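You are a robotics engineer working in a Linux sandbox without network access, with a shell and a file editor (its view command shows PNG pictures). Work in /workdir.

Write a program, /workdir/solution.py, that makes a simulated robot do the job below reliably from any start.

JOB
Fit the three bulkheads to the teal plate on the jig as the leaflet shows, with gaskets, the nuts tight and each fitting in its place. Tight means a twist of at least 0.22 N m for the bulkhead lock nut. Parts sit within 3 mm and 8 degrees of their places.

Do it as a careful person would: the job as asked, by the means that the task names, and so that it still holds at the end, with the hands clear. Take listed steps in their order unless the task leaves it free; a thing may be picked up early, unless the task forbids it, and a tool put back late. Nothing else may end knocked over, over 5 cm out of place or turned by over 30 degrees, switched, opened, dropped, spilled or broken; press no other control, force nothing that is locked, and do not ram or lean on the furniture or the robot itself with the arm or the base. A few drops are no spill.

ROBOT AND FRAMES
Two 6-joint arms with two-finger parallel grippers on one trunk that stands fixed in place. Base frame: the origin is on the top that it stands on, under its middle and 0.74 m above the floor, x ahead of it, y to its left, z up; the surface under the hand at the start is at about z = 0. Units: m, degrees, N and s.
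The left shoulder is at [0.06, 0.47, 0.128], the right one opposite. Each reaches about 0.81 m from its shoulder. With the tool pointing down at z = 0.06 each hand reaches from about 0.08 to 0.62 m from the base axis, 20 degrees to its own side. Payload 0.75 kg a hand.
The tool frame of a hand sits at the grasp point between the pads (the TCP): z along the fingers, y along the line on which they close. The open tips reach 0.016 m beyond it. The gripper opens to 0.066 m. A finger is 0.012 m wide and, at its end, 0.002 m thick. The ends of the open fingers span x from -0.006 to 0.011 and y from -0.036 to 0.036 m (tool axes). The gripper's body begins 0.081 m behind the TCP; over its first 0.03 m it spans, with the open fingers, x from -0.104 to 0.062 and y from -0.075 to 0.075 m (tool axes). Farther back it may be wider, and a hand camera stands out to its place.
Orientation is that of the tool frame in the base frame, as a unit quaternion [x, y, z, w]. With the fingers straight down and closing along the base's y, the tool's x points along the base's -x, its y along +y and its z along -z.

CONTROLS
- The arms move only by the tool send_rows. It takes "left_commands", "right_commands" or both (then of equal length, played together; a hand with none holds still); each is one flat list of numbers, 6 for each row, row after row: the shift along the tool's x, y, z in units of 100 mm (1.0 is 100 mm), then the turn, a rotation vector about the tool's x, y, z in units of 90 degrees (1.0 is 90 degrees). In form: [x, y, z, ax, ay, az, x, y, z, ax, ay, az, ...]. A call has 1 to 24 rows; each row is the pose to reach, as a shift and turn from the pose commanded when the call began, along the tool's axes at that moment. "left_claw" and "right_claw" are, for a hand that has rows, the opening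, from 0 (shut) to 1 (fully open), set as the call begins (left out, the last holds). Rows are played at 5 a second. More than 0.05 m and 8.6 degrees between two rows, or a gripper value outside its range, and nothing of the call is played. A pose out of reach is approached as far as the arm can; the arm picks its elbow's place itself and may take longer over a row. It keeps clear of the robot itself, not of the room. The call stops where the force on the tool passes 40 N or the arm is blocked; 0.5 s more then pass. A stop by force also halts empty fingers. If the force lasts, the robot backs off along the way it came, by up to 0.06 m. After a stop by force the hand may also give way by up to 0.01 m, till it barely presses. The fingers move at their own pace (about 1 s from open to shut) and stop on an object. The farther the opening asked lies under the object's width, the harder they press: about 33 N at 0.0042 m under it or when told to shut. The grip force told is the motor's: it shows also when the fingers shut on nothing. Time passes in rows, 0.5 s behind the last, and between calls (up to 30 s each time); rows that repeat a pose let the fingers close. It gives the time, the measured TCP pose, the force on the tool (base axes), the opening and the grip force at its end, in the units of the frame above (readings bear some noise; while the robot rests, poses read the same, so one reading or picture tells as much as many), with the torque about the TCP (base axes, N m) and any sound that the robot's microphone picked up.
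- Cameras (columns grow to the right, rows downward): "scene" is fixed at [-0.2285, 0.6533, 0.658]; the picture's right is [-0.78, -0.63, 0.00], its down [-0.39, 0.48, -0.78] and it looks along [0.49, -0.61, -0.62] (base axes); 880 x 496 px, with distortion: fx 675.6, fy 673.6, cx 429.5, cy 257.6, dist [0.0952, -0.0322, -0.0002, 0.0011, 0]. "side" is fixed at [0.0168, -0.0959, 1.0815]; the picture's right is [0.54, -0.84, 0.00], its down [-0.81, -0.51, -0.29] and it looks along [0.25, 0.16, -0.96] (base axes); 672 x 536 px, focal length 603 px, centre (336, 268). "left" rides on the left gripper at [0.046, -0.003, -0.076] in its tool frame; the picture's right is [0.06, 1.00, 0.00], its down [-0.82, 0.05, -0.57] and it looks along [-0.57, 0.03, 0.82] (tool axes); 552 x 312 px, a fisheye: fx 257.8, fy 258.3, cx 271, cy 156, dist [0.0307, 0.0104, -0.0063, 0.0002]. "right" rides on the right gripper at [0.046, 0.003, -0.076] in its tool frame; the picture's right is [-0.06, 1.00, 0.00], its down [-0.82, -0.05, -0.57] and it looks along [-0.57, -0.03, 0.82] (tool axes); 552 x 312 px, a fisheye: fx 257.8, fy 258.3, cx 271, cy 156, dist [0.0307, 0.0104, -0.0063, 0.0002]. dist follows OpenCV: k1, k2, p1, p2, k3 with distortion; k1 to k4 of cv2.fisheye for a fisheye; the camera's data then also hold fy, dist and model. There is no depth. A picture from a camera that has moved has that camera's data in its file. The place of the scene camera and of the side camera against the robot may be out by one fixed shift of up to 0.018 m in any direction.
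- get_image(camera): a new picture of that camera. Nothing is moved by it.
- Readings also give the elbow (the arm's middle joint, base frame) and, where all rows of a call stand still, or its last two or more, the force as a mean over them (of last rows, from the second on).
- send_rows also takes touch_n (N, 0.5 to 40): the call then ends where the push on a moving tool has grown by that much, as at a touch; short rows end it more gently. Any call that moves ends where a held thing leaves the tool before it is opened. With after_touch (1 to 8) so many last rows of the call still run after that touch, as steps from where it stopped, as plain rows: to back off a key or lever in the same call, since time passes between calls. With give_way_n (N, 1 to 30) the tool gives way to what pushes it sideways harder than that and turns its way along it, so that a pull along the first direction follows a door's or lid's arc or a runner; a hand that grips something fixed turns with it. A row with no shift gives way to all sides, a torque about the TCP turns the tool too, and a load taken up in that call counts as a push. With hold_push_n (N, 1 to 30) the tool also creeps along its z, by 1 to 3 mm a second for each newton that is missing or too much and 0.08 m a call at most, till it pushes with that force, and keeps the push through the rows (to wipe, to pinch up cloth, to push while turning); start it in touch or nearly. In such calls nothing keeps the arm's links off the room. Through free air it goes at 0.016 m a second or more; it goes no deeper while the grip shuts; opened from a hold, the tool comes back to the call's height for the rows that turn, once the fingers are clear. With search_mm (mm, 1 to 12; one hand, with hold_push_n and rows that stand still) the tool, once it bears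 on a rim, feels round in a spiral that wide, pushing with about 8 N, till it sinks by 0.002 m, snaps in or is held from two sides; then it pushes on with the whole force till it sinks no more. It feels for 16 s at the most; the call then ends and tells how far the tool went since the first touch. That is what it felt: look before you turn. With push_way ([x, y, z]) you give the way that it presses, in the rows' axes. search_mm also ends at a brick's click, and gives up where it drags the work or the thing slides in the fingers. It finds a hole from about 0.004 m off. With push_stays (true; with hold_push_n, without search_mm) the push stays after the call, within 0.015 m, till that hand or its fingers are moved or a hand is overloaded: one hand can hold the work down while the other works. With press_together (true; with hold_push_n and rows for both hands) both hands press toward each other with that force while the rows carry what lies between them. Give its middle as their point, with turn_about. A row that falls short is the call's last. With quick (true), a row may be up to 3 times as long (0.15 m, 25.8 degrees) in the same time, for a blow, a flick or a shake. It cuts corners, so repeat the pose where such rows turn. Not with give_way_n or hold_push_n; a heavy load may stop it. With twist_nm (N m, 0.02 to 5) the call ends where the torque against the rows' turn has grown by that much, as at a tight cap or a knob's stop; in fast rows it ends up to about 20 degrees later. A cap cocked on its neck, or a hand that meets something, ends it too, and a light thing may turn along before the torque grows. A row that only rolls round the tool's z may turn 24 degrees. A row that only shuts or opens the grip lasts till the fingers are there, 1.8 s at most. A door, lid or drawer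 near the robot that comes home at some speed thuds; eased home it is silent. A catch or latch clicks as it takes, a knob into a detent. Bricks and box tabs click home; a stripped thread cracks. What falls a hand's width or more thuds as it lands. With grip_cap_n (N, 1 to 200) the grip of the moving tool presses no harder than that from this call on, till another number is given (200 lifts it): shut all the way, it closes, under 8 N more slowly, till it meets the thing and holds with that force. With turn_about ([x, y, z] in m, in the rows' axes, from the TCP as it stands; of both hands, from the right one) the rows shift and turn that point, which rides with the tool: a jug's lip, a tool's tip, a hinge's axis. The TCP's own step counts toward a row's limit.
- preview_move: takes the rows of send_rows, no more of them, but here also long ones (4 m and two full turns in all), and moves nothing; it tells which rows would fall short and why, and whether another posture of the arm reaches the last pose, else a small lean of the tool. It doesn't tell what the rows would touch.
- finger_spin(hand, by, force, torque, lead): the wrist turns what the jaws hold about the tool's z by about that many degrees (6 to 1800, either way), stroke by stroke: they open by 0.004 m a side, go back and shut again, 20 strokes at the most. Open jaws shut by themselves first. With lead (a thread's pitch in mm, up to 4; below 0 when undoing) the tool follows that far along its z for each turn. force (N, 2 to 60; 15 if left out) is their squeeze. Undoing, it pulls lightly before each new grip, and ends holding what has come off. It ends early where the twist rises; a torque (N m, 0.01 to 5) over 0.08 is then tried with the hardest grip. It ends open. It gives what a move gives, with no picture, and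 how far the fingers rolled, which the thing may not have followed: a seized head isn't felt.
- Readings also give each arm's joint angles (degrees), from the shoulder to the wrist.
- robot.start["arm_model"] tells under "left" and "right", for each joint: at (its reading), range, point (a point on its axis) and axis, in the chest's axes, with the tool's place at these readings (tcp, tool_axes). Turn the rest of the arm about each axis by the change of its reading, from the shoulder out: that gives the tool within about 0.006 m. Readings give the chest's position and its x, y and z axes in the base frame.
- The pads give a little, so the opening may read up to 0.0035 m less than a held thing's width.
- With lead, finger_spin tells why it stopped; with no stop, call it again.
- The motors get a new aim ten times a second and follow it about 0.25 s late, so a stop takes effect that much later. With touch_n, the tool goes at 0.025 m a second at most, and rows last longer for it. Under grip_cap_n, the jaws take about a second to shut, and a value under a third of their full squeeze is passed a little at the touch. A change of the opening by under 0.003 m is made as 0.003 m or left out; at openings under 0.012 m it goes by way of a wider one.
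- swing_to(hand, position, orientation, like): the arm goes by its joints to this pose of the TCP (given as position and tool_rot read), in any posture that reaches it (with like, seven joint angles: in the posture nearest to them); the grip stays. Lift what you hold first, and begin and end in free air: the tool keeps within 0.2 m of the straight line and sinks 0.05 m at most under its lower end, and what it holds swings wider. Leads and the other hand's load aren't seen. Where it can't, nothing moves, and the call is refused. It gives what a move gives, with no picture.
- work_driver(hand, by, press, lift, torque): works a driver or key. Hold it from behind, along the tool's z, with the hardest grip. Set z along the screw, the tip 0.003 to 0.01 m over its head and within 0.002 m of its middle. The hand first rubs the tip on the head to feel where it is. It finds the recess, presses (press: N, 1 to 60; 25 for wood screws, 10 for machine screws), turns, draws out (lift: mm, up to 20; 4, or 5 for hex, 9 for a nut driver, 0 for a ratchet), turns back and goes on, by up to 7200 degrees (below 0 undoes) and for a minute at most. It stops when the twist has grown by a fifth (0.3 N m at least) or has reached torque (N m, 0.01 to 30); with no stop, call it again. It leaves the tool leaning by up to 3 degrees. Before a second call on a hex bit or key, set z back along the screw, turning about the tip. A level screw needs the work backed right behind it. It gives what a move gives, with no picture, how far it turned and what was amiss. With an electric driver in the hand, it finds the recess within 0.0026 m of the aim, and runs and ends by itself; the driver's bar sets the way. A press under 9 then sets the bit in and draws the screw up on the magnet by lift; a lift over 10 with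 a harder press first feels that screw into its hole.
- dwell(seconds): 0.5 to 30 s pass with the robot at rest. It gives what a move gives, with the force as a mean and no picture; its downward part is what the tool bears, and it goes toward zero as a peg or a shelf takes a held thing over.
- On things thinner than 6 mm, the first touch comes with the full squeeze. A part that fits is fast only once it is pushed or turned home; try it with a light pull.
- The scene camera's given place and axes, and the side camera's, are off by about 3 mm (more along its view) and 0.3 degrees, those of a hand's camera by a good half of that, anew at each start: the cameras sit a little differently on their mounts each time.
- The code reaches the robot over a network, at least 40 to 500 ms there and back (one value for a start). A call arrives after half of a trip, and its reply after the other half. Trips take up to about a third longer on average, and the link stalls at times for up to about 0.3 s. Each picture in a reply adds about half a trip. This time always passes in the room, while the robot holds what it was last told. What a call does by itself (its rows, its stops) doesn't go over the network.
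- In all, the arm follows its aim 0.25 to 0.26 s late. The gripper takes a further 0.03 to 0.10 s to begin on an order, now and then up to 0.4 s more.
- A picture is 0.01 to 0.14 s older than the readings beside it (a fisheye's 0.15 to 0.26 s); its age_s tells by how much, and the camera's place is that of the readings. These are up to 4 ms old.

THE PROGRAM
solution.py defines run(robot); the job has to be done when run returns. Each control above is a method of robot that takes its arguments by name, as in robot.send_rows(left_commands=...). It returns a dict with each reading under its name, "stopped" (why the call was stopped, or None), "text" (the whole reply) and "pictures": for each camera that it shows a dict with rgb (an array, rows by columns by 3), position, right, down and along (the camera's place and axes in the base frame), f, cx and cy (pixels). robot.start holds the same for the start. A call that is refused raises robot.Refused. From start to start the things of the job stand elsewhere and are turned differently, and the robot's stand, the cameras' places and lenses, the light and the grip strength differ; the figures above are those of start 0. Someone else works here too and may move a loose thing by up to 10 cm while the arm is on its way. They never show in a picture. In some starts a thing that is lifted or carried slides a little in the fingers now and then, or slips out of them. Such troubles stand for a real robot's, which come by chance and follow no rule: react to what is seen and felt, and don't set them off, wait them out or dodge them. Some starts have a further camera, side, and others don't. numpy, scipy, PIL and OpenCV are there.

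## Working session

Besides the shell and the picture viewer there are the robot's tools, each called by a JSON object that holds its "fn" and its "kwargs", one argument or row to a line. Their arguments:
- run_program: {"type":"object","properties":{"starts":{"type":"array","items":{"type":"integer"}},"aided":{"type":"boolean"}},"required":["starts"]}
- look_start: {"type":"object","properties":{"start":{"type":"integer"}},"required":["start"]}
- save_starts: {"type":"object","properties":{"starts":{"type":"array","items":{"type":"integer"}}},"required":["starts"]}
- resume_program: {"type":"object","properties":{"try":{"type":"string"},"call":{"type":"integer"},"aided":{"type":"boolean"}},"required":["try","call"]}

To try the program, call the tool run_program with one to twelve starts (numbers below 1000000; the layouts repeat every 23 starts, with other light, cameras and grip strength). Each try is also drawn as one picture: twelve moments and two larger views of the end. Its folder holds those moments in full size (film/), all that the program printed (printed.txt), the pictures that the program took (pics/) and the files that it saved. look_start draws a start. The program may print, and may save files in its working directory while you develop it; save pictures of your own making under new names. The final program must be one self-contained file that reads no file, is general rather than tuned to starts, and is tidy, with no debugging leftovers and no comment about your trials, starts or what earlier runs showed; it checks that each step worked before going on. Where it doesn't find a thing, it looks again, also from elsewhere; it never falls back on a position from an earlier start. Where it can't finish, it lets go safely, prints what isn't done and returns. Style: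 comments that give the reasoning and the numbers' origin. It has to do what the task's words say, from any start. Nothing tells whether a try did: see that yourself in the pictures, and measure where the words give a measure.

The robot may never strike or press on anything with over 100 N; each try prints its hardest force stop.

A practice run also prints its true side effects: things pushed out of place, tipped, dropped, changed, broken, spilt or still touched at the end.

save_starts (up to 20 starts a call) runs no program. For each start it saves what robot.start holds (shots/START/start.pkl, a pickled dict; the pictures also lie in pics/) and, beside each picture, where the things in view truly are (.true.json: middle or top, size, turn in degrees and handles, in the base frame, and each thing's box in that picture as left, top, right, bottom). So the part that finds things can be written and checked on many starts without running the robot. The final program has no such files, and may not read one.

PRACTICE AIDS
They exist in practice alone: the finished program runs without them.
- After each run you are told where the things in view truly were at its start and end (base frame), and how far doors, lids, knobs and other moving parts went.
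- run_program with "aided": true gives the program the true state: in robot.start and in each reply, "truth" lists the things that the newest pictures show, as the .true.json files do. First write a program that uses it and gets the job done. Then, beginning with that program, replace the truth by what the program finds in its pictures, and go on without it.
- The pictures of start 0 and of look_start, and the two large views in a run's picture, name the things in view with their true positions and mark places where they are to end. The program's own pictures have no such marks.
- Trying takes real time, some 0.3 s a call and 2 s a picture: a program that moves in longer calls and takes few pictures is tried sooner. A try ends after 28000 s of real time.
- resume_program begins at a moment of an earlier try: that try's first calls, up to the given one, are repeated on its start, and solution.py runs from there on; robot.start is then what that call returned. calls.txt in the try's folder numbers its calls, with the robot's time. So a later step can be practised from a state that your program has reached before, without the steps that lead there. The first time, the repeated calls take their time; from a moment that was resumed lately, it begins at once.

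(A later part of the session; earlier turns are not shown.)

```bash
cd /workdir && cat src/e_plan.py
```

```text
# ---------------------------------------------------------------- how to take and carry things

# How a kind is held: the height of the fingertips over its underside and its width there (mm),
# the turns (degrees) that look the same in its seat, and how far the hand may lean there.
# Nuts are spun and fittings pushed along the fingers, so for them it may not lean.
Handling = namedtuple("Handling", "tips width symmetry leans")
HANDLING = dict(bulkhead=Handling(13, 27.7, 60, (0, 15, 30)), gasket=Handling(0.5, 7.5, 15, (0, 15, 30)),
                plate=Handling(0, 58, 180, (0, 15, 30, 40)), nut=Handling(6.5, 40, 15, (0,)),
                barb=Handling(50, 17.7, 15, (0,)), pipe=Handling(76, 28.5, 15, (0,)), valve=Handling(69, 29, 360, (0,)))
FOOT = Handling(15, 20, 15, ())  # a toppled fitting may also be moved by its foot
Plan = namedtuple("Plan", "rating arm grip goal seats")  # the tool in the part's frame, and the part at its goal
WALL = 18 * MM  # from a gasket's middle to the middle of its wall
RAISING = (55, -45, 65, -55, 75)  # leans for standing a part up: the rest of the right angle is the lean of the pick
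ROOMY = 12 * MM  # more clearance than this is not worth having


def column(x, y, radius, top):
    """Points on the lid of an upright cylinder."""
    grid = np.mgrid[-radius:radius:0.008, -radius:radius:0.008].reshape(2, -1).T
    return np.insert(grid[norm(grid) < radius] + [x, y], 2, top, 1)


# The trunk's foot and pole, and the arms' feet and waists, as the pictures show them.
ROBOT = np.vstack([column(0, 0, 0.057, 0.04), column(0, 0, 0.04, 0.1), column(-0.02, 0, 0.03, 0.15)]
                  + [column(0.06, y, radius, top) for y in (0.47, -0.47) for radius, top in ((0.1, 0.02), (0.06, 0.15))])


def hand_boxes(gap):
    """Boxes (tool frame; least and greatest x, |y| and z) round the fingers, rail, mount and camera."""
    pad = gap / 2 / MM
    fingers = [[[-1 - 0.34 * up, pad, -200], [10 + 0.21 * up, pad + 2 + 0.4 * up, 16 - low]]
               for low, up in ((0, 10), (10, 22), (22, 40), (40, 62))]
    return np.array(fingers + [[[-35, 0, -200], [35, 75, -48]], [[-104, 0, -200], [0, 32, -81]], [[0, 0, -200], [62, 24, -60]]]) * MM


def clearance(T, boxes, obstacles):
    """How near the boxes come to an obstacle with the tool at T."""
    near = apply(inverse(T), obstacles[norm(obstacles - apply(T, -0.05 * Z)) < 0.19])
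    near[:, 1] = abs(near[:, 1])
    return min(norm(np.maximum(np.maximum(low - near, near - high), 0)).min(initial=1) for low, high in boxes)


def off_the_waist(arm, T):
    """The robot keeps a bar across the fingers about 0.148 m from its waist's axis; so preview_move tells."""
    bar = apply(T, np.linspace([0, -23, -43], [0, 23, -43], 5) * MM) - arm.shoulder * [1, 1, 0] - 41 * MM * Z
    return norm(np.maximum(bar, [-FAR, -FAR, 0])).min() - 0.148


def lying(part):
    """Whether it has to be stood up. A gasket is taken the same way however it leans."""
    return not upright(part) and part.kind != "gasket"


def opening(part):
    """11 mm to spare on either side, or half of that where a finger goes inside a gasket."""
    return min(OPEN, (HANDLING[part.kind].width + (11 if part.kind == "gasket" else 22)) * MM)


def grips(part, lean):
    """Tool poses in the part's frame that hold it with the fingers leaning so far from its axis."""
    if part.kind == "plate":
        spins = (0, 180)
    elif part.kind == "valve" and upright(part):  # the fingers keep off the handle
        spins = [side + spin for side in (0, 180) for spin in (0, -15, 15, -30, 30)]
    else:
        spins = range(0, 360, 15)
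    # A gasket goes oval between the fingers, so it is taken by its wall, with one finger inside.
    # A nut has to be on the axis that the wrist spins about.
    shifts, heights = dict(gasket=(WALL * Y, -WALL * Y), nut=(TIPS * X,)).get(part.kind, (0,)), [HANDLING[part.kind].tips]
    if lying(part):  # the fingers cross its axis, nearer to its end, and have to get well past it
        shifts, heights = (6 * MM * Z,), [min(heights[0] + 11, part.height / MM - 6)]
        heights += [FOOT.tips] * (part.kind in FITTINGS and abs(lean) >= 90)
    return [pointing_down(height * MM * Z, spin * DEG, lean * DEG) @ pose(shift - TIPS)
            for spin in spins for shift in shifts for height in heights]


def turned(T, step):
    return [T @ pose(turn=turn * DEG * Z) for turn in range(0, 360, step)]


class Planner:
    """Chooses arms, grips, ways and places that keep the hand clear of everything."""

    def __init__(self, scene):
        self.scene, self.arms = scene, scene.arms
        self.ridge = 0.0  # heading of the ridge that the gaskets lie on
        self.barred = []  # tool poses to which the robot would not go

    def obstacles(self, but=(), rim=20 * MM):
        """Points on all that is known to stand about. The plate's rest is 20 mm high, the other boards 8."""
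        parts = [part for part in [self.scene.jig] + self.scene.built + self.scene.loose if part and part not in but]
        boards = [self.scene.boards(rim)] if rim and self.scene.jig else []
        return np.vstack([ROBOT, self.scene.leaflet] + [part.points() for part in parts] + boards)

    @staticmethod
    def rater(arm, gap, obstacles):
        """A function that rates tool poses: by their clearance, less a little for awkward postures."""
        boxes, known = hand_boxes(gap), {}
        body = np.array([[x, y, box_[1, 2]] for box_ in boxes[4:] for x in box_[:, 0] for y in (box_[1, 1], -box_[1, 1])])

        def rate(T):
            key = (T + 1e-7).round(4).tobytes()
            if key not in known:
                known[key] = -1
                if arm.reaches(T) and arm.reaches(raised(T, 0.045)) and apply(T, body)[:, 2].min() > 10 * MM:
                    q = arm.unchain(T)
                    room = min(clearance(T, boxes, obstacles), off_the_waist(arm, T), ROOMY)
                    awkward = (q[5] / (150 * DEG)) ** 2 + (q[3] / (60 * DEG)) ** 2 + 1.5 * (norm(arm.wrist(q)) / STEADY) ** 20
                    known[key] = room / ROOMY - 0.1 * awkward if room > 2 * MM else -1
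            return known[key]
        return rate

    def pickups(self, arm, part, lean):
        """Rated grips by which the arm can take the part where it lies."""
        on_board = part.kind in LEVELS and part.T[2, 3] > 10 * MM and not part.perched
        if part.kind == "gasket" and on_board:
            part.T = pose(part.T[:3, 3], self.ridge * Z)
        rim = None if on_board or part.perched else (20 if part.kind == "bulkhead" else 8) * MM
        rate, rated = self.rater(arm, opening(part), self.obstacles([part], rim)), []
        for grip in grips(part, lean):
            T = part.T @ grip
            across_ridge = part.kind != "gasket" or not on_board or abs(grip[1, 1]) > 0.999
            barred = any(norm(twist_between(T, other) / np.repeat([20 * MM, 25 * DEG], 3)) < 1 for other in self.barred)
            level = abs(T[2, 1]) < np.sin(12 * DEG)
            if part.kind == "gasket" and not level:  # the fingers may slope with it, if the lower one is off the table
                level = abs(T[2, 1]) < np.sin(35 * DEG) and apply(T, TIPS)[2] - abs(T[2, 1]) * opening(part) / 2 > 1 * MM
            if level and T[2, 2] < -np.cos(47 * DEG) and across_ridge and not barred and rate(T) > -1:
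                rated.append((rate(T) - abs(lean) / 50, grip))
        return sorted(rated, key=lambda entry: -entry[0])

    @staticmethod
    def serves(arm, T):
        """Whether the arm is to work on the jig at T: steadily, or for want of a nearer one."""
        return arm.reaches(T) and (norm(arm.wrist(arm.unchain(T))) < STEADY or arm.side * T[1, 3] > 0)

    def to_seat(self, arm, part, grips, seat):
        """The ways to set the part into its seat with these rated grips."""
        low = [self.scene.jig] + [other for other in self.scene.built if other.kind not in FITTINGS]
        rate, goals = self.rater(arm, opening(part), self.obstacles([part] + low, None)), turned(seat, HANDLING[part.kind].symmetry)
        return [Plan(rating + rate(goal @ grip), arm, grip, goal, True) for rating, grip in grips for goal in goals
                if -grip[2, 2] > np.cos((max(HANDLING[part.kind].leans) + 14) * DEG) and rate(goal @ grip) > -1
                and self.serves(arm, goal @ grip)]

    def spots(self, part):
        """Bare places on the table, the roomy ones between the arms first."""
        seen, _, bare = self.scene.votes
        obstacles = self.obstacles([part])
        blocked = np.vstack([obstacles[obstacles[:, 2] < 0.1], TOP[(bare < 0.3 * seen) | (seen == 0)]])[:, :2]
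        spots = np.mgrid[0.06:0.42:0.015, -0.42:0.43:0.015, 0:1].reshape(3, -1).T
        room = cKDTree(blocked).query(spots[:, :2])[0]
        if part.kind == "plate":  # it is put down across the robot, as it lay
            room = np.min([cKDTree(blocked).query(spots[:, :2] + [0, y])[0] for y in np.linspace(-0.1, 0.1, 7)], 0) - 5 * MM
        order = np.argsort(0.15 * abs(spots[:, 1]) - np.minimum(room, 0.06))
        return spots[order][room[order] > 33 * MM]

    def to_spot(self, arm, part, grips, seat=None):
        """The ways to stand the part on the first spot where the hand has room and an arm could take it on to the seat."""
        def takes_on(other, spot):
            handling = HANDLING[part.kind]
            start, end = (pointing_down(at + (handling.tips + 40) * MM * Z, -other.side * 80 * DEG, max(handling.leans) * DEG / 2)
                          for at in (spot, seat[:3, 3]))
            return other.reaches(raised(start, 0.04)) and self.serves(other, end)

        rate = self.rater(arm, opening(part), self.obstacles([part]))
        for spot in self.spots(part) if grips else ():
            if norm((spot - arm.shoulder)[:2]) < 0.75 and (seat is None or any(takes_on(other, spot) for other in self.arms)):
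                goals = turned(pose(spot, 90 * DEG * Z), 180 if part.kind == "plate" else 30)
                plans = [Plan(rating + rate(goal @ grip), arm, grip, goal, False)
                         for rating, grip in grips[:6] for goal in goals if rate(goal @ grip) > 0.3]
                if plans:
                    return plans
        return []

    def to_lie(self, arm, part, grips):
        """The ways to lay a toppled part down again so that the arm has room to stand it up."""
        obstacles = self.obstacles([part])
        rate = self.rater(arm, opening(part), obstacles)
        rest = pose(-np.r_[part.centre()[:2], part.points()[:, 2].min()]) @ part.T
        for spot in self.spots(part)[::7] if grips else ():
            plans = []
            for turn in range(0, 360, 30) if 0.2 < norm((spot - arm.shoulder)[:2]) < 0.5 else ():
                laid = Part(part.kind, pose(spot, turn * DEG * Z) @ rest)
                ways = [Plan(rating + rate(laid.T @ grip), arm, grip, laid.T, False) for rating, grip in grips if rate(laid.T @ grip) > 0.3]
                if ways and cKDTree(laid.points()[:, :2]).query(obstacles[:, :2])[0].min() > 25 * MM:
                    plans += ways * any(self.to_spot(arm, laid, self.pickups(arm, laid, lean)) for lean in RAISING[:2])
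            if plans:
                return plans
        return []

    def for_loose(self, part, seat):
        """The best plan to take a part to its seat; else to hand it over or stand it up on the table; else None."""
        plans = [plan for arm in self.arms for lean in (() if lying(part) else HANDLING[part.kind].leans)
                 for plan in self.to_seat(arm, part, self.pickups(arm, part, lean), seat)]
        for onward in (seat, None):
            for lean in RAISING if lying(part) else (0, 15, -15, 30, -30, -40):
                plans = plans or [plan for arm in self.arms for plan in self.to_spot(arm, part, self.pickups(arm, part, lean), onward)]
        for lean in (90, -90, 75, -75, 105, -105) if lying(part) else ():
            plans = plans or [plan for arm in self.arms for plan in self.to_lie(arm, part, self.pickups(arm, part, lean))]
        return max(plans, key=lambda plan: plan.rating, default=None)

    def for_held(self, arm, seat, to_seat=True):
        """The same for a part as it sits in the fingers."""
        part, grips = arm.held, [(0, inverse(arm.hold))]
        plans = to_seat and self.to_seat(arm, part, grips, seat)
        if arm.hold[2, 2] < -np.cos((max(RAISING) + 8) * DEG):
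            plans = plans or self.to_spot(arm, part, grips, seat) or self.to_spot(arm, part, grips)
        plans = plans or self.to_lie(arm, part, grips)
        if not plans and part.kind == "plate":  # on a crowded table only its own rest has room for it
            plans = [Plan(0, arm, inverse(arm.hold), part.origin, False)]
        return max(plans, key=lambda plan: plan.rating, default=None)

    def for_shove(self, part):
        """An arm, and the poses between which its shut fingers push the part 60 mm toward more room; else None."""
        points, obstacles = part.points(), self.obstacles([part], 8 * MM)
        # The obstacles as walls down to the table, from a little under their tops: the part may rest on those.
        near = obstacles[norm((obstacles - part.centre())[:, :2]) < 0.17]
        walls = cKDTree(np.vstack([near - down * MM * Z for down in range(4, 150, 3)]))
        ways = [T[:3, 0] for T in turned(np.eye(4), 15)]
        rooms = np.array([[walls.query(points + far * MM * way, distance_upper_bound=0.05)[0].min() for far in (15, 30, 45, 60)]
                          for way in ways])
        raters = [(arm, self.rater(arm, 0, obstacles), self.rater(arm, 0, np.vstack([obstacles, points]))) for arm in self.arms]
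        for way in (ways[k] for k in np.argsort(-rooms[:, -1]) if rooms[k].min() > 2 * MM):
            shoves = []
            for height in np.interp([0.3, 0.5, 0.7], [0, 1], [points[:, 2].min(), points[:, 2].max()]):
                upper = points[points[:, 2] > height]
                behind = upper.mean(0) + (((upper - upper.mean(0)) @ way).min() - 16 * MM) * way
                for turn, lean in np.mgrid[0:360:30, 0:41:20].reshape(2, -1).T:
                    start = pointing_down(np.r_[behind[:2], height], turn * DEG, lean * DEG) @ pose(-TIPS)
                    path = [pose(far * MM * way) @ start for far in (12, 24, 48, 72)]
                    shoves += [(min(map(rate, path)) + rate_start(start) - lean / 100 - 10 * height, arm, start, path[-1])
                               for arm, rate, rate_start in raters if rate_start(start) > 0 and min(map(rate, path)) > 0]
            if shoves:
                return max(shoves, key=lambda entry: entry[0])[1:]
        return None

    def way(self, arm, T):
        """The lowest route to T that keeps the hand and its load clear, or else the clearest."""
        # A tall fitting that stands loose may have been moved by 0.1 m since it was last seen.
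        tall = [column(*part.T[:2, 3], 0.1, part.height)[::3] for part in self.scene.loose if part.kind in FITTINGS and upright(part)]
        boxes, obstacles, rated = hand_boxes(OPEN), np.vstack([self.obstacles()] + tall), []
        load = apply(arm.hold, arm.held.cloud) if arm.held else TIPS[None]
        if arm.held:
            boxes = np.r_[boxes, [[[load[:, 0].min(), 0, -0.2], [load[:, 0].max(), abs(load[:, 1]).max(), load[:, 2].max()]]]]
        for height in np.arange(0.08, 0.32, 0.03):
            for reach in (0.6, 0.42, 0.33):
                route = arm.route(T, height, reach)
                room = min((min(clearance(T, boxes, obstacles), apply(T, load)[:, 2].min()) for T in map(arm.tool, route[1])), default=1)
                if room > 22 * MM:
                    return route
                rated.append((room, route))
        return max(rated, key=lambda entry: entry[0])[1]
```

```bash
cd /workdir && sed -n 1,260p src/f_job.py
```

```text
# ---------------------------------------------------------------- the job

# Heights (mm) over the table of each kind's underside: where it first meets its seat, and where it ends.
ENTRY = dict(bulkhead=24, gasket=50, plate=50, nut=50, barb=53, pipe=53, valve=53)
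SEATED = dict(bulkhead=18, gasket=26, plate=30, nut=38, barb=32, pipe=32, valve=32)
THREAD, STROKE = 2 * MM, 170 * DEG  # the nut's advance in a turn, and the wrist's turn in one go
NUT_RISE = 6.2 * MM  # a nut drops onto the stub to so high over the plate
TIGHT = 0.36  # N m as read: the 0.22 asked, 0.05 of the joint's friction, and a margin. The pads roll off at 0.7.
# The leaflet's steps; stations count from the left, and the jig's x points to the right.
STEPS = ([("bulkhead", k) for k in range(3)] + [("gasket", k) for k in range(3)] + [("plate", 1)]
         + [("nut", k) for k in range(3)] + [("barb", 2), ("pipe", 1), ("valve", 0)])


def heading(T):
    return np.arctan2(-T[0, 1], T[1, 1])


class Job:
    def __init__(self, robot):
        self.robot = robot
        self.arms = [Arm(robot, "left"), Arm(robot, "right")]
        self.scene = Scene(robot, self.arms)
        self.planner = Planner(self.scene)
        self.parked, self.vantages = set(), {}
        self.chances = 0  # how often the held part may still miss its seat before it is gripped afresh
        self.unseen = None  # the arm, part and seat, from when a part is let go there till it has been looked at

    # -- getting about

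    def move(self, arm, T, **options):
        """To T on a clear way, with the other arm out of it."""
        for other in self.arms:
            if other is not arm:
                self.park(other)
        self.parked.discard(arm)
        arm.travel(self.planner.way(arm, T), **options)

    def park(self, arm):
        if arm not in self.parked:
            arm.travel(self.planner.way(arm, pointing_down([0.3, 0.5 * arm.side, 0.25], 0)))
            self.parked.add(arm)

    def let_go(self, arm, part):
        """Opens and draws the fingers back till they are past the part."""
        arm.held = None
        arm.set_gap(max(opening(part), min(arm.gap + 10 * MM, OPEN)), 3)
        arm.go(arm.tool() @ pose(-(part.height - HANDLING[part.kind].tips * MM + 12 * MM) * Z), 0.01)

    # -- looking round

    def vantage_points(self, arm):
        """Poses 0.26 m up, the spots of the table that the arm serves, and which pose shows which."""
        if arm not in self.vantages:
            spots = np.mgrid[-0.05:0.52:0.02, -0.02:0.66:0.02, 0:1].reshape(3, -1).T * [1, arm.side, 1]
            spots = spots[in_reach_zone(spots) & (norm((spots - arm.shoulder)[:, :2]) < 0.6)]
            corners = spots[:, None] + np.array([[25, 25, 0], [-25, -25, 0], [-25, 25, 0], [25, -25, 0], [15, 15, 95], [-15, -15, 95]]) * MM
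            poses, shown = [], []
            for x, y, turn in np.mgrid[0.02:0.36:0.08, 0.08:0.6:0.08, -150:91:30].reshape(3, -1).T:
                T = pointing_down([x, y * arm.side, 0.26], turn * arm.side * DEG)
                if arm.reaches(T) and min(np.hypot(x, y), np.hypot(x - 0.06, y - 0.47)) > 0.19 and abs(arm.unchain(T)[5]) < 130 * DEG:
                    arm.sight.T = T @ arm.mount
                    seen = arm.sight.shows(arm.sight.project(corners.reshape(-1, 3))).reshape(len(spots), -1).all(1)
                    poses.append(T)
                    shown.append(seen & (norm(spots - arm.sight.eye) < 0.45))
            self.vantages[arm] = poses, spots, np.array(shown), np.zeros(len(poses))
        return self.vantages[arm]

    def sweep(self, arm, count, near=None):
        """Pictures that together show the arm's side of the table, or the part of it near a point.

        Poses that were used before count less, so that a second sweep looks from elsewhere."""
        poses, spots, shown, used = self.vantage_points(arm)
        wanted = np.ones(len(spots)) if near is None else np.exp(-(norm((spots - near)[:, :2]) / 0.1) ** 2)
        chosen, views = [], []
        for _ in range(count):
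            best = np.argmax(shown @ wanted / (1 + used))
            used[best] += 1
            wanted[shown[best]] *= 0.2
            chosen.append(poses[best])
        while chosen:
            T = chosen.pop(int(np.argmin([abs(arm.angles(T) - arm.q).max() for T in chosen])))
            self.move(arm, T, gap=OPEN)
            views.append(self.scene.photo(arm))
        return views

    def take_in(self, views):
        scene = self.scene
        for view in views:
            if not scene.jig:
                scene.find_jig(view)
        if not scene.jig:
            return
        for view in views:
            scene.place(view)
            scene.calibrate(view)
        for view in views:
            scene.place(view)
            scene.vote(view)
        if not len(scene.leaflet):
            scene.leaflet = find_leaflet(views)[1]
        scene.notice(views)
        note("seen", str(scene.missing()), len(scene.loose))
        on_ridge = np.array([part.T[:2, 3] for part in scene.loose if part.kind == "gasket" and part.T[2, 3] > 10 * MM and not part.perched])
        if len(on_ridge) > 1:
            along = np.linalg.svd(on_ridge - on_ridge.mean(0))[2][0]
            self.planner.ridge = np.arctan2(along[1], along[0])

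    def look_for(self, kinds, near=None):
        """Looks ever wider, and from ever other places, until none of these kinds is missing."""
        for count in ((2, 3) if near is not None else ()) + (9, 9, 9):
            if set(kinds) & set(self.scene.missing()):
                arms = self.arms if count == 9 else [min(self.arms, key=lambda arm: norm(arm.shoulder - near))]
                self.take_in([view for arm in arms for view in self.sweep(arm, count, None if count == 9 else near)])

    def look_closely(self, arm, part):
        """Learns the part's place exactly, or raises Lost if it is no longer about where it was."""
        scene, view = self.scene, self.scene.photo(arm)
        scene.loose.remove(part)
        found = scene.recognise(view, part)
        note("closely", *[(f.kind, round(f.score, 2)) for f in found], *[(f.T - part.T)[:3, 3] * 1e3 for f in found])
        if not found or found[0].kind != part.kind or found[0].score < 0.7 * part.fair:
            scene.notice([view])
            raise Lost(part)
        part.T = found[0].T
        scene.learn(view, [part])
        scene.loose.append(part.seen_in(view))

    def look_aslant(self, arm, part, turn_from=None):
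        """A picture of a part on the jig from 35 degrees off its axis, which shows its height and tilt."""
        rate = self.planner.rater(arm, OPEN, self.planner.obstacles())
        poses = [pointing_down(part.centre(), turn * DEG) @ pose([0.05, 0, -0.065 - part.height / 4]) for turn in range(0, 360, 30)]
        poses += [raised(T, 0.04) for T in poses]
        other_side = [0 if turn_from is None else min(norm(twist_between(turn_from, T)[3:]), 1.5) / 2 for T in poses]
        ratings = [rate(T) - norm(twist_between(arm.tool(), T)[3:]) / 10 - 2 * T[2, 3] for T in poses]
        self.move(arm, poses[np.argmax(np.add(ratings, other_side))], gap=OPEN)
        view = self.scene.photo(arm)
        self.scene.calibrate(view)
        return view

    # -- taking and putting down

    def pick(self, arm, part, grip):
        """Comes down in two stages with a look before each, shuts, and checks what it has got."""
        def as_planned():
            return norm(twist_between(planned, part.T)[3:]) < 25 * DEG

        scene, handling, by_wall = self.scene, HANDLING[part.kind], part.kind == "gasket"
        back = (part.height - handling.tips * MM if upright(part) else 25 * MM) + 12 * MM
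        self.move(arm, part.T @ grip @ pose(-(back + 0.035) * Z), gap=OPEN)
        planned = part.T
        self.look_closely(arm, part)
        if as_planned():
            arm.go(part.T @ grip @ pose(-back * Z), 0.012)
            self.look_closely(arm, part)
        if not as_planned():
            return
        arm.settle(part.T @ grip @ pose(-back * Z), TIPS, 1 * MM, 2.5 * MM)
        if by_wall:  # the inner finger has to be in place before it comes down
            arm.set_gap(opening(part), 2)
        arm.go(part.T @ grip, 0.008, gap=opening(part))
        arm.settle(part.T @ grip, TIPS, 1 * MM, (0.6 if by_wall else 1.2) * MM)
        arm.set_gap(0, 5, grip_cap_n=200)
        note("gripped", part.kind, arm.gap * 1e3, arm.reply[arm.name + "_finger_force"], (inverse(part.T @ grip) @ arm.tool())[:3, 3] * 1e3)
        scene.loose.remove(part)
        width = FOOT.width if part.kind in FITTINGS and grip[2, 3] < 40 * MM else handling.width
        if not -4 < arm.gap / MM - width < 2:  # the pads give by up to 3.5 mm
            arm.set_gap(max(opening(part), min(arm.gap + 10 * MM, OPEN)), 3)
            arm.go(arm.tool() @ pose(-back * Z), 0.01)
            raise Lost(part)
        arm.held, arm.hold, arm.grip_gap, part.origin = part, inverse(arm.tool()) @ part.T, arm.gap, part.T
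        self.chances = 2
        arm.hold[1, 3] -= apply(arm.hold @ grip, TIPS)[1]  # the pads have centred it
        arm.go(raised(arm.tool(), 0.03), 0.01)  # far enough to clear a peg
        scene.in_hand(scene.photo(arm), True)

    def set_down(self, arm, goal):
        """Lowers the held part till it touches the table. Does nothing if it has slid so that a new plan is needed."""
        part, hold = arm.held, arm.hold
        self.move(arm, raised(goal, 0.025) @ inverse(hold))
        view = self.scene.photo(arm)
        self.scene.calibrate(view)
        self.scene.in_hand(view)
        if norm(twist_between(hold, arm.hold)[3:]) > 6 * DEG:
            return
        arm.go(raised(goal, 8 * MM) @ inverse(arm.hold), 0.01)
        # Friction may pass for the touch, and a fitting that is let go some millimetres up may topple.
        # So it is pushed as far as the table is known to be, and only feels its way from there.
        arm.press(raised(goal, 1 * MM) @ inverse(arm.hold), 5)
        arm.press(raised(goal, -12 * MM) @ inverse(arm.hold), 0)
        note("set down", (arm.tool() @ arm.hold - goal)[2, 3] * 1e3)
        part.T, part.perched, part.score = goal, False, 1.0
        self.scene.loose.append(part)
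        self.let_go(arm, part)

    def shove(self, arm, start, end):
        self.move(arm, start @ pose(-0.06 * Z), gap=0)
        arm.go(start, 0.006)
        arm.settle(start, TIPS, 2 * MM)
        arm.go(end, 0.004)
        arm.go(end @ pose(-0.06 * Z), 0.01)

    # -- assembling

    def axis(self, kind, seat):
        """The seat in the base frame, centred on the stubs as they stand within their play."""
        goal, stubs = self.scene.jig.T @ seat, [part.T[:2, 3] for part in self.scene.built if part.kind == "bulkhead"]
        if kind == "plate":
            goal[:2, 3] = np.mean(stubs, 0)
        elif kind != "bulkhead":
            goal[:2, 3] = min(stubs, key=lambda stub: norm(stub - goal[:2, 3]))
        return goal

    def over(self, arm, seat, height):
        """The tool pose that has the held part's underside so high (mm) over the table, in line with its seat."""
        goal = self.axis(arm.held.kind, seat)
        goal[2, 3] = height * MM
        return goal @ inverse(arm.hold)

    def line_up(self, arm, seat):
        """Brings the held part to 4 mm over where it enters, by pictures that show both it and the jig."""
        scene, part = self.scene, arm.held
        high = self.over(arm, seat, ENTRY[part.kind] + 25)
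        if part.kind == "plate":  # it would hide the jig, so the first look is from beside it
            beside = [pose(side * scene.jig.T[:3, 1]) @ high for side in (0.06, -0.06)]
            self.move(arm, max(beside, key=arm.reaches))
            scene.calibrate(scene.photo(arm))
            arm.go(self.over(arm, seat, ENTRY[part.kind] + 25), 0.02)
        elif norm(twist_between(arm.tool(), high)[:2]) < 0.01:
            arm.go(high, 0.01)
        else:
            self.move(arm, high)
        for look in range(5):
            view = scene.photo(arm)
            scene.calibrate(view)
            if look == 0:  # lower down, the edges of the seat get mixed up with the part's own
                scene.in_hand(view)
            T = self.over(arm, seat, ENTRY[part.kind] + 4)
            off = twist_between(arm.tool() @ arm.hold, T @ arm.hold)
            note("line up", off / np.repeat([MM, DEG], 3))
            if look and norm(off[:2]) < 0.6 * MM and abs(off[5]) < 0.6 * DEG:
                return
            if look == 0:
                arm.go(T, 0.01)
            arm.settle(T, arm.hold[:3, 3], 0.45 * MM)

    def tip_in(self, arm, seat):
        """Leads a bulkhead's flange into its pocket, which leaves it less than a millimetre.

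        Tilted by 10 degrees, one corner dips in 2.5 mm clear of the wall. Drawn as far the other way,
        it nests in the pocket's corner and so centres the flange, which is then levelled."""
        def tilted(out, tilt, draw, depth):
            corner = flange[:3, 3] + 25 * MM * out
            return pose(corner + (draw * out - depth * Z) * MM, tilt * DEG * np.cross(Z, out)) @ pose(-corner) @ level

        level = self.over(arm, seat, ENTRY["bulkhead"])
        flange, rate = level @ arm.hold, self.planner.rater(arm, opening(arm.held), self.planner.obstacles([self.scene.jig], None))
        out = max((T[:3, 1] for T in turned(flange, 60)), key=lambda out: rate(tilted(out, 10, 0, 5)))
        stages = ((10, -2.5, -4), (10, -2.5, 4.3), (10, 2.5, 5.3), (0, 1, 6.3))
```

```bash
cd /workdir && sed -n 260,500p src/f_job.py; cat src/x13.py; cat src/x_dev.py
```

```text
        stages = ((10, -2.5, -4), (10, -2.5, 4.3), (10, 2.5, 5.3), (0, 1, 6.3))
        arm.go(tilted(out, *stages[0]), 0.005)
        arm.settle(tilted(out, *stages[0]), arm.hold[:3, 3], 0.7 * MM, 0.8 * MM)
        arm.follow([arm.angles(tilted(out, *stage)) for a, b in zip(stages, stages[1:]) for stage in np.linspace(a, b, 6)[1:]])
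        note("tipped", out @ level[:3, :3], twist_between(flange, arm.tool() @ arm.hold) / np.repeat([MM, DEG], 3))

    def insert(self, arm, seat):
        """Lowers the held part into its seat and tells by the depth whether it went in."""
        kind = arm.held.kind
        if kind == "gasket":  # as low as the inner finger can go, which is to the top of the stub
            T = self.over(arm, seat, ENTRY[kind])
            T = raised(T, 50.5 * MM - apply(T, TIPS)[2])
            arm.go(T, 0.004)
            arm.settle(T, arm.hold[:3, 3], 0.5 * MM, 0.6 * MM)
            return True
        if kind == "bulkhead":
            self.tip_in(arm, seat)
        # Only lightly, since a part that has missed would be pushed askew in the fingers.
        T = self.over(arm, seat, SEATED[kind] + (NUT_RISE / MM - 1.5) * (kind == "nut"))
        left = arm.press(raised(T, -3 * MM), 0) - 3 * MM
        note("inserted", left * 1e3)
        # What is halfway in needs no search, which would only wrench the bulkheads about.
        slack = (2 if kind in ("bulkhead", "nut") else 10) * MM
        if left > slack:
            left = arm.feel_in(T)
            note("felt", left * 1e3, twist_between(T, arm.tool())[:2] * 1e3, str(arm.reply["stopped"])[30:70])
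        if left > slack or norm((arm.tool() - T)[:2, 3]) > 5 * MM:  # still on the rim, or slid off outside it
            return False
        if kind in FITTINGS:  # a firm push takes it home
            arm.press(raised(T, -8 * MM), 15)
            note("firmly", (arm.tool() - T)[2, 3] * 1e3)
        return True

    @staticmethod
    def push_gasket(arm, part):
        """The gasket clings to the stub; a fingertip on either side slides it down."""
        def tips_at(height):  # the lowest bit of the slanted fingertips
            return pointing_down(np.r_[part.T[:2, 3], height * MM], facing) @ pose(-TIPS - 2 * MM * X)

        facing = heading(arm.tool())
        arm.go(tips_at(62), 0.01, gap=33 * MM)
        arm.settle(tips_at(62), TIPS, 0.6 * MM)
        part.felt = arm.press(tips_at(30.8), 25) < 2.5 * MM
        note("pushed", facing / DEG, str(part.felt), (arm.tool() - tips_at(30.8))[2, 3] * 1e3)
        arm.go(tips_at(65), 0.01)

    def screw(self, arm, part):
        """Runs the nut down from where it rests on the thread, stroke by stroke, and tightens it."""
        turned, free, start_rise = 0, True, np.clip(part.T[2, 3] - SEATED["nut"] * MM, 0, NUT_RISE)
        for _ in range(14):
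            arm.roll(max(arm.side * arm.q[5] - STROKE / 2, -STROKE), 22 * DEG, 50 * MM)
            rise = max(start_rise - turned / (2 * np.pi) * THREAD, 0)
            height = (SEATED["nut"] + HANDLING["nut"].tips) * MM + TIPS[2] + rise
            arm.settle(pointing_down(np.r_[part.T[:2, 3], height], heading(arm.tool())), 0 * Z, 1 * MM, 1 * MM)
            if not free and self.tighten(arm):
                part.felt = True
                arm.set_gap(52 * MM, 3)
                return arm.go(raised(arm.tool(), 0.025), 0.01)
            # A light grip slips at about 0.25 N m, so meeting the plate at speed does no harm.
            start = arm.q[5]
            free = arm.roll(STROKE, (20 if rise > 1.3 * THREAD else 10) * DEG, 0, grip_cap_n=10, twist_nm=0.13)
            free, turned = free and arm.twist() < 0.16, turned + abs(arm.q[5] - start)
            note("stroke", turned / DEG, arm.twist(), arm.gap * 1e3, (arm.tool() - part.T)[:2, 3] * 1e3)
            if arm.gap < 34 * MM:  # that is the bare stub
                break
        self.let_go(arm, part)

    @staticmethod
    def tighten(arm):
        """With the hardest grip, in steps that let the twist be read. Tells whether it is tight."""
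        arm.roll(0, 1, 0, grip_cap_n=200)
        for _ in range(14):
            arm.roll((2 if arm.twist() < 0.2 else 1) * DEG, 1 * DEG)
            note("tighten", arm.twist(), arm.gap * 1e3)
            if arm.twist() > TIGHT:
                return True
        return False

    def inspect(self):
        """Books the part last let go as built if a picture shows it in its seat, else as loose where it is."""
        scene, (arm, part, seat), first = self.scene, self.unseen, None
        if arm.gap < arm.grip_gap + 3 * MM:  # the work on it was cut short
            self.let_go(arm, part)
        part.T, floor, sightings = scene.jig.T @ seat, scene.jig.solids, []
        for _ in range(2):
            scene.loose.append(part)  # so that the hand keeps clear of it
            try:
                view = self.look_aslant(arm, part, first)
            finally:
                scene.loose.remove(part)
            if part.kind == "bulkhead":  # no light gets into the gap round it
                scene.jig.solids = floor + [Solid("black", 18, 18.1, hexagon(46, seat[0, 3] / MM))]
            found, first = scene.at_seat(view, part.kind, seat), arm.tool()
            off = twist_between(scene.jig.T @ seat, found.T)
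            note("placed", part.kind, found.score, off / np.repeat([MM, DEG], 3))
            if found.score > 0.3 and norm(off[:3]) < 3 * MM and norm(off[3:]) < 5 * DEG and part.felt:
                part.seat, part.T, self.unseen = seat, scene.jig.T @ seat, None
                scene.built.append(part)
                return True
            scene.jig.solids = floor
            sightings.append(found)
        self.unseen, found = None, max(sightings, key=Part.worth)
        if found.score < 0.4:
            raise Lost(part)
        scene.loose.append(found)
        return False

    def finish(self, part, seat):
        """Takes up a gasket or nut that is on its stub but not down."""
        at = self.axis(part.kind, seat)[:3, 3]
        arm = min(self.arms, key=lambda arm: norm(arm.shoulder - at))
        poses = [pointing_down(at + 0.07 * Z, -arm.side * 80 * DEG)]
        if part.kind == "gasket" and part.T[2, 2] < np.cos(6 * DEG):  # one that hangs askew needs a finger on its high side
            poses = turned(pointing_down(at + 0.07 * Z, np.arctan2(part.T[1, 2], part.T[0, 2]) + 90 * DEG), 180)
        self.move(arm, min(poses, key=lambda T: abs(arm.unchain(T)[5])), gap=OPEN)
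        self.scene.calibrate(self.scene.photo(arm))
        self.scene.loose.remove(part)
        part.T, self.unseen = raised(self.axis(part.kind, seat), part.T[2, 3] - at[2]), (arm, part, seat)
        if part.kind == "nut":
            self.screw(arm, part)
        else:
            self.push_gasket(arm, part)

    def fetch(self, kind, seat):
        """Picks up a loose part of that kind, or works on one that is already on the stub."""
        def off(part):
            return norm((part.T - goal)[:2, 3]) / MM

        scene, goal = self.scene, self.scene.jig.T @ seat
        if not any(part.kind == kind for part in scene.loose):
            self.look_for([kind])
        # Any surplus ones are mistakes, most likely the worst seen.
        needed = COUNT[kind] - sum(part.kind == kind for part in scene.built)
        parts = sorted((part for part in scene.loose if part.kind == kind), key=Part.worth, reverse=True)[:needed]
        # One in the seat's way has to go first, and what lies on the work next; else left parts serve left stations.
        parts.sort(key=lambda part: (not scene.over_jig(part.centre(), 0), -part.T[1, 3]))
        parts = [part for part in parts if off(part) < 45] or parts
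        for part in parts if kind in ("gasket", "nut") else ():
            most, tilt = (8, 40) if kind == "gasket" else (3, 25)  # beyond that it is better taken off again
            if off(part) < most and part.T[2, 2] > np.cos(tilt * DEG):
                return self.finish(part, seat)
        for part in parts:
            plan = self.planner.for_loose(part, goal)
            if plan:
                note("take", kind, plan.arm.name, plan.seats, plan.rating, part.T[:3, 3], heading_of(part.T @ plan.grip), plan.goal[:3, 3], heading_of(plan.goal @ plan.grip))
                try:
                    return self.pick(plan.arm, part, plan.grip)
                except Stopped:
                    self.planner.barred.append(part.T @ plan.grip)
                    raise
        if parts and kind == "gasket" and off(parts[0]) < 12:  # hooked on the stub, with no room for a finger inside
            return self.finish(parts[0], seat)
        # No grip has room, so one is pushed into the open and sought afresh. The plate would sweep too much along.
        try:
            shove = parts and kind != "plate" and self.planner.for_shove(parts[0])
            note("shove", parts and parts[0].centre(), *((shove[0].name, shove[1][:3, 3], shove[2][:3, 3], heading_of(shove[1])) if shove else ()))
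            if shove:
                self.shove(*shove)
        finally:
            scene.loose, self.planner.barred = [part for part in scene.loose if part not in parts], []
        raise Trouble(f"found no {kind} that can be taken")

    def deliver(self, arm, seat):
        """Takes the held part to its seat, or else to a place from which it can get there."""
        part, goal = arm.held, self.scene.jig.T @ seat
        plan = self.planner.for_held(arm, goal, self.chances > 0) or self.planner.for_held(arm, goal)
        if not plan:
            raise Trouble(f"found no place for the {part.kind}")
        if not plan.seats:
            note("to spot", plan.goal[:3, 3], heading_of(plan.goal @ plan.grip))
            return self.set_down(arm, plan.goal)
        seat = inverse(self.scene.jig.T) @ plan.goal
        self.line_up(arm, seat)
        if not self.insert(arm, seat):
            self.chances -= 1
            return
        arm.held, part.T, self.unseen = None, self.axis(part.kind, seat), (arm, part, seat)
        if part.kind == "nut":
            part.T = raised(part.T, NUT_RISE)
            self.screw(arm, part)
        else:
            part.felt = part.kind != "gasket"  # that only hangs on the stub, and is looked at before it is pushed
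            self.let_go(arm, part)

    def fit_part(self, kind, station):
        """Does whatever the state of things calls for, until a picture has shown the part in its seat."""
        seat = pose([STATIONS[station] * MM, 0, SEATED[kind] * MM], -90 * DEG * Z * (kind == "valve"))  # handle to the robot
        lost, troubles = None, 0
        for _ in range(40):
            holder = next((arm for arm in self.arms if arm.held), None)
            try:
                if lost:
                    lost, near = None, lost.centre()
                    self.look_for([kind], near)
                elif self.unseen:
                    if self.inspect():
                        return
                elif holder:
                    self.deliver(holder, seat)
                else:
                    self.fetch(kind, seat)
            except Lost as trouble:
                lost = trouble.part
                note("LOST", lost.kind, lost.centre())
            except (Trouble, self.robot.Refused) as trouble:
                note("TROUBLE", str(trouble))
                troubles += 1
                if troubles == 8:
                    raise
        raise Trouble(f"the {kind} could not be fitted")

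    def clear_off(self):
        """Puts down what is still held and takes both hands away."""
        for arm in sorted(self.arms, key=lambda arm: arm in self.parked):
            for _ in range(3):
                try:
                    plan = arm.held and self.planner.for_held(arm, None, False)
                    if plan:
                        self.set_down(arm, plan.goal)
                    self.park(arm)
                    break
                except (Trouble, self.robot.Refused) as trouble:
                    print("While clearing off:", trouble)


def run(robot):
    job = Job(robot)
    try:
        job.look_for(COUNT)
        if not job.scene.jig:
            raise Trouble("the jig is not to be seen")
        for kind, station in STEPS:
            job.fit_part(kind, station)
        print("All parts are fitted.")
    except (Trouble, robot.Refused) as trouble:
        undone = [f"{kind} at station {station + 1}" for kind, station in STEPS[len(job.scene.built):]]
        print(f"Stopped: {trouble}. Not done: {', '.join(undone)}.")
    job.clear_off()
def body(job):
    try:
        if not job.scene.jig: job.look_for(COUNT)
        for kind,k in STEPS[len(job.scene.built):]:
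            job.fit_part(kind,k);note('TRUE',tr(DEV['views'][-1],kind))
        print('ALL DONE')
    except Trouble as t: print('FAILED',t);note('FAILED',str(t))
    job.clear_off()
def run(robot): dev_run(robot,body)


# ================================================================ development hooks
import pickle, traceback, gzip
np.set_printoptions(precision=1, suppress=True, linewidth=200)
DEV = dict(log=[], views=[], job=None, quiet=True)
def heading_of(T): return f"h{np.arctan2(T[0,1]*-1,T[1,1])/DEG:.0f}/l{np.arccos(np.clip(-T[2,2],-1,1))/DEG:.0f}"
def fmt(a):
    if isinstance(a,(float,np.floating)): return f"{a:.2f}"
    if isinstance(a,(np.ndarray,list)):
        a=np.asarray(a,float); return '['+' '.join(f"{x:.3f}" if len(a)==3 and abs(a).max()<.7 and abs(a).max()>.05 and abs(a[2])<.2 else f"{x:.1f}" for x in a)+']'
    return str(a)
def note(*a):
    line=f"#{len(DEV['log'])+DEV.get('base',0)} p{len(DEV['views'])-1} "+' '.join(fmt(x) for x in a)
    open('notes.txt','a').write(line+'\n')
    if not DEV['quiet']: print(line)
class Recorder:
    def __init__(s, robot): s.robot=robot; s.start=robot.start; s.Refused=robot.Refused
    def __getattr__(s, name):
        def call(**k):
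            try: r=getattr(s.robot,name)(**k)
            except s.robot.Refused as e:
                DEV['log'].append((name,k,str(e))); raise
            DEV['log'].append((name,k,{**r,'pictures':{h:{a:b for a,b in p.items() if a!='rgb'} for h,p in r.get('pictures',{}).items()}}))
            if r.get('stopped'): note('STOP',name,r['stopped'])
            return r
        return call
import types
def flush():
    v=DEV.pop('last',None)
    if v: DEV['views'][-1].snap=(v.T.copy(),[(p.kind,p.T.copy(),p.score) for p in DEV['job'].scene.everything()])
_photo=Scene.photo
def photo(self, arm):
    flush();v=_photo(self,arm); DEV['last']=v; DEV['views'].append(types.SimpleNamespace(call=len(DEV['log']),arm=arm,q=v.q,gap=v.gap)); return v
Scene.photo=photo
_play=Arm.play
def play(self,*a,**k): flush(); return _play(self,*a,**k)
Arm.play=play
def dump(robot):
    flush()
    pickle.dump((robot.start,DEV['log'],[(v.call,v.arm.name,v.q,v.gap,getattr(v,'snap',None),v.arm.mount) for v in DEV['views']]),open('log.pkl','wb'))
ARM_STATE=('errors','extra_lag','q','gap','aim','aim_known','mount','given_mount','hold','grip_gap')
def checkpoint(job,label):
    P=lambda p:p and {k:v for k,v in vars(p).items() if k in('kind','T','score','distance','seat','perched','tight')}
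    S=job.scene
    st=dict(arms=[{**{k:getattr(a,k) for k in ARM_STATE},'held':P(a.held),'parked':a in job.parked} for a in job.arms],jig=P(S.jig),loose=[P(p) for p in S.loose],built=[P(p) for p in S.built],
            leaflet=S.leaflet,votes=S.votes.astype(np.uint8),doubt=S.doubt,ridge=job.planner.ridge,label=label,pictures={h:p for h,p in job.robot.start['pictures'].items() if h in('left','right')})
    pickle.dump(st,open(f'ck{len(DEV["log"])+DEV.get("base",0)}.pkl','wb'))
_fit_part=Job.fit_part
def fit_part(self,*a):
    checkpoint(self,a);note('==',*a);return _fit_part(self,*a)
Job.fit_part=fit_part
CHECKPOINT=None
def dev_run(robot, body):
    robot=Recorder(robot)
    if CHECKPOINT:
        import base64
        st=pickle.loads(gzip.decompress(base64.b64decode(CHECKPOINT[1])));DEV['base']=CHECKPOINT[0]
        robot.start={**st['readings'],**robot.start,'pictures':st['pictures']}
    DEV['job']=job=Job(robot);DEV['label']=None
    if CHECKPOINT:
        def P(d):
            if d: p=Part(d['kind'],d['T']);vars(p).update(d);return p
        for a,d in zip(job.arms,st['arms']):
            for k in ARM_STATE: setattr(a,k,d.get(k,0))
            a.held=P(d['held'])
            if d['parked']: job.parked.add(a)
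        S=job.scene;S.jig=P(st['jig']);S.loose=[P(d) for d in st['loose']];S.built=[P(d) for d in st['built']]
        S.jig.solids=S.jig.solids+[Solid('black',18,18.1,hexagon(46,x)) for x in STATIONS[:min(3,len(S.built))]]
        S.leaflet,S.votes,S.doubt,job.planner.ridge,DEV['label']=st['leaflet'],st['votes'].astype(float),st['doubt'],st['ridge'],st['label']
    try: body(job)
    except Exception: print(traceback.format_exc()[-500:]);open('notes.txt','a').write(traceback.format_exc())
    checkpoint(job,None);dump(robot)
def tr(view,name='gasket',full=False):
    r=DEV['log'][view.call-1][2];c=view.arm.tool()[:3,3]
    t=[t for t in r.get('truth',[]) if NAMES.get(t['name'])==name]
    t=min(t,key=lambda t:norm(np.array(t['centre'])-c)) if t else None
    return t and (str(t) if full else f"{name} {t['centre']} tilt {t.get('tilt')} yaw {t.get('turn',t.get('yaw'))}")
NAMES={'bulkhead plate':'plate','small bulkhead':'bulkhead','bulkhead gasket':'gasket','drain valve':'valve','overflow pipe':'pipe','return barb':'barb','bulkhead lock nut':'nut'}
```

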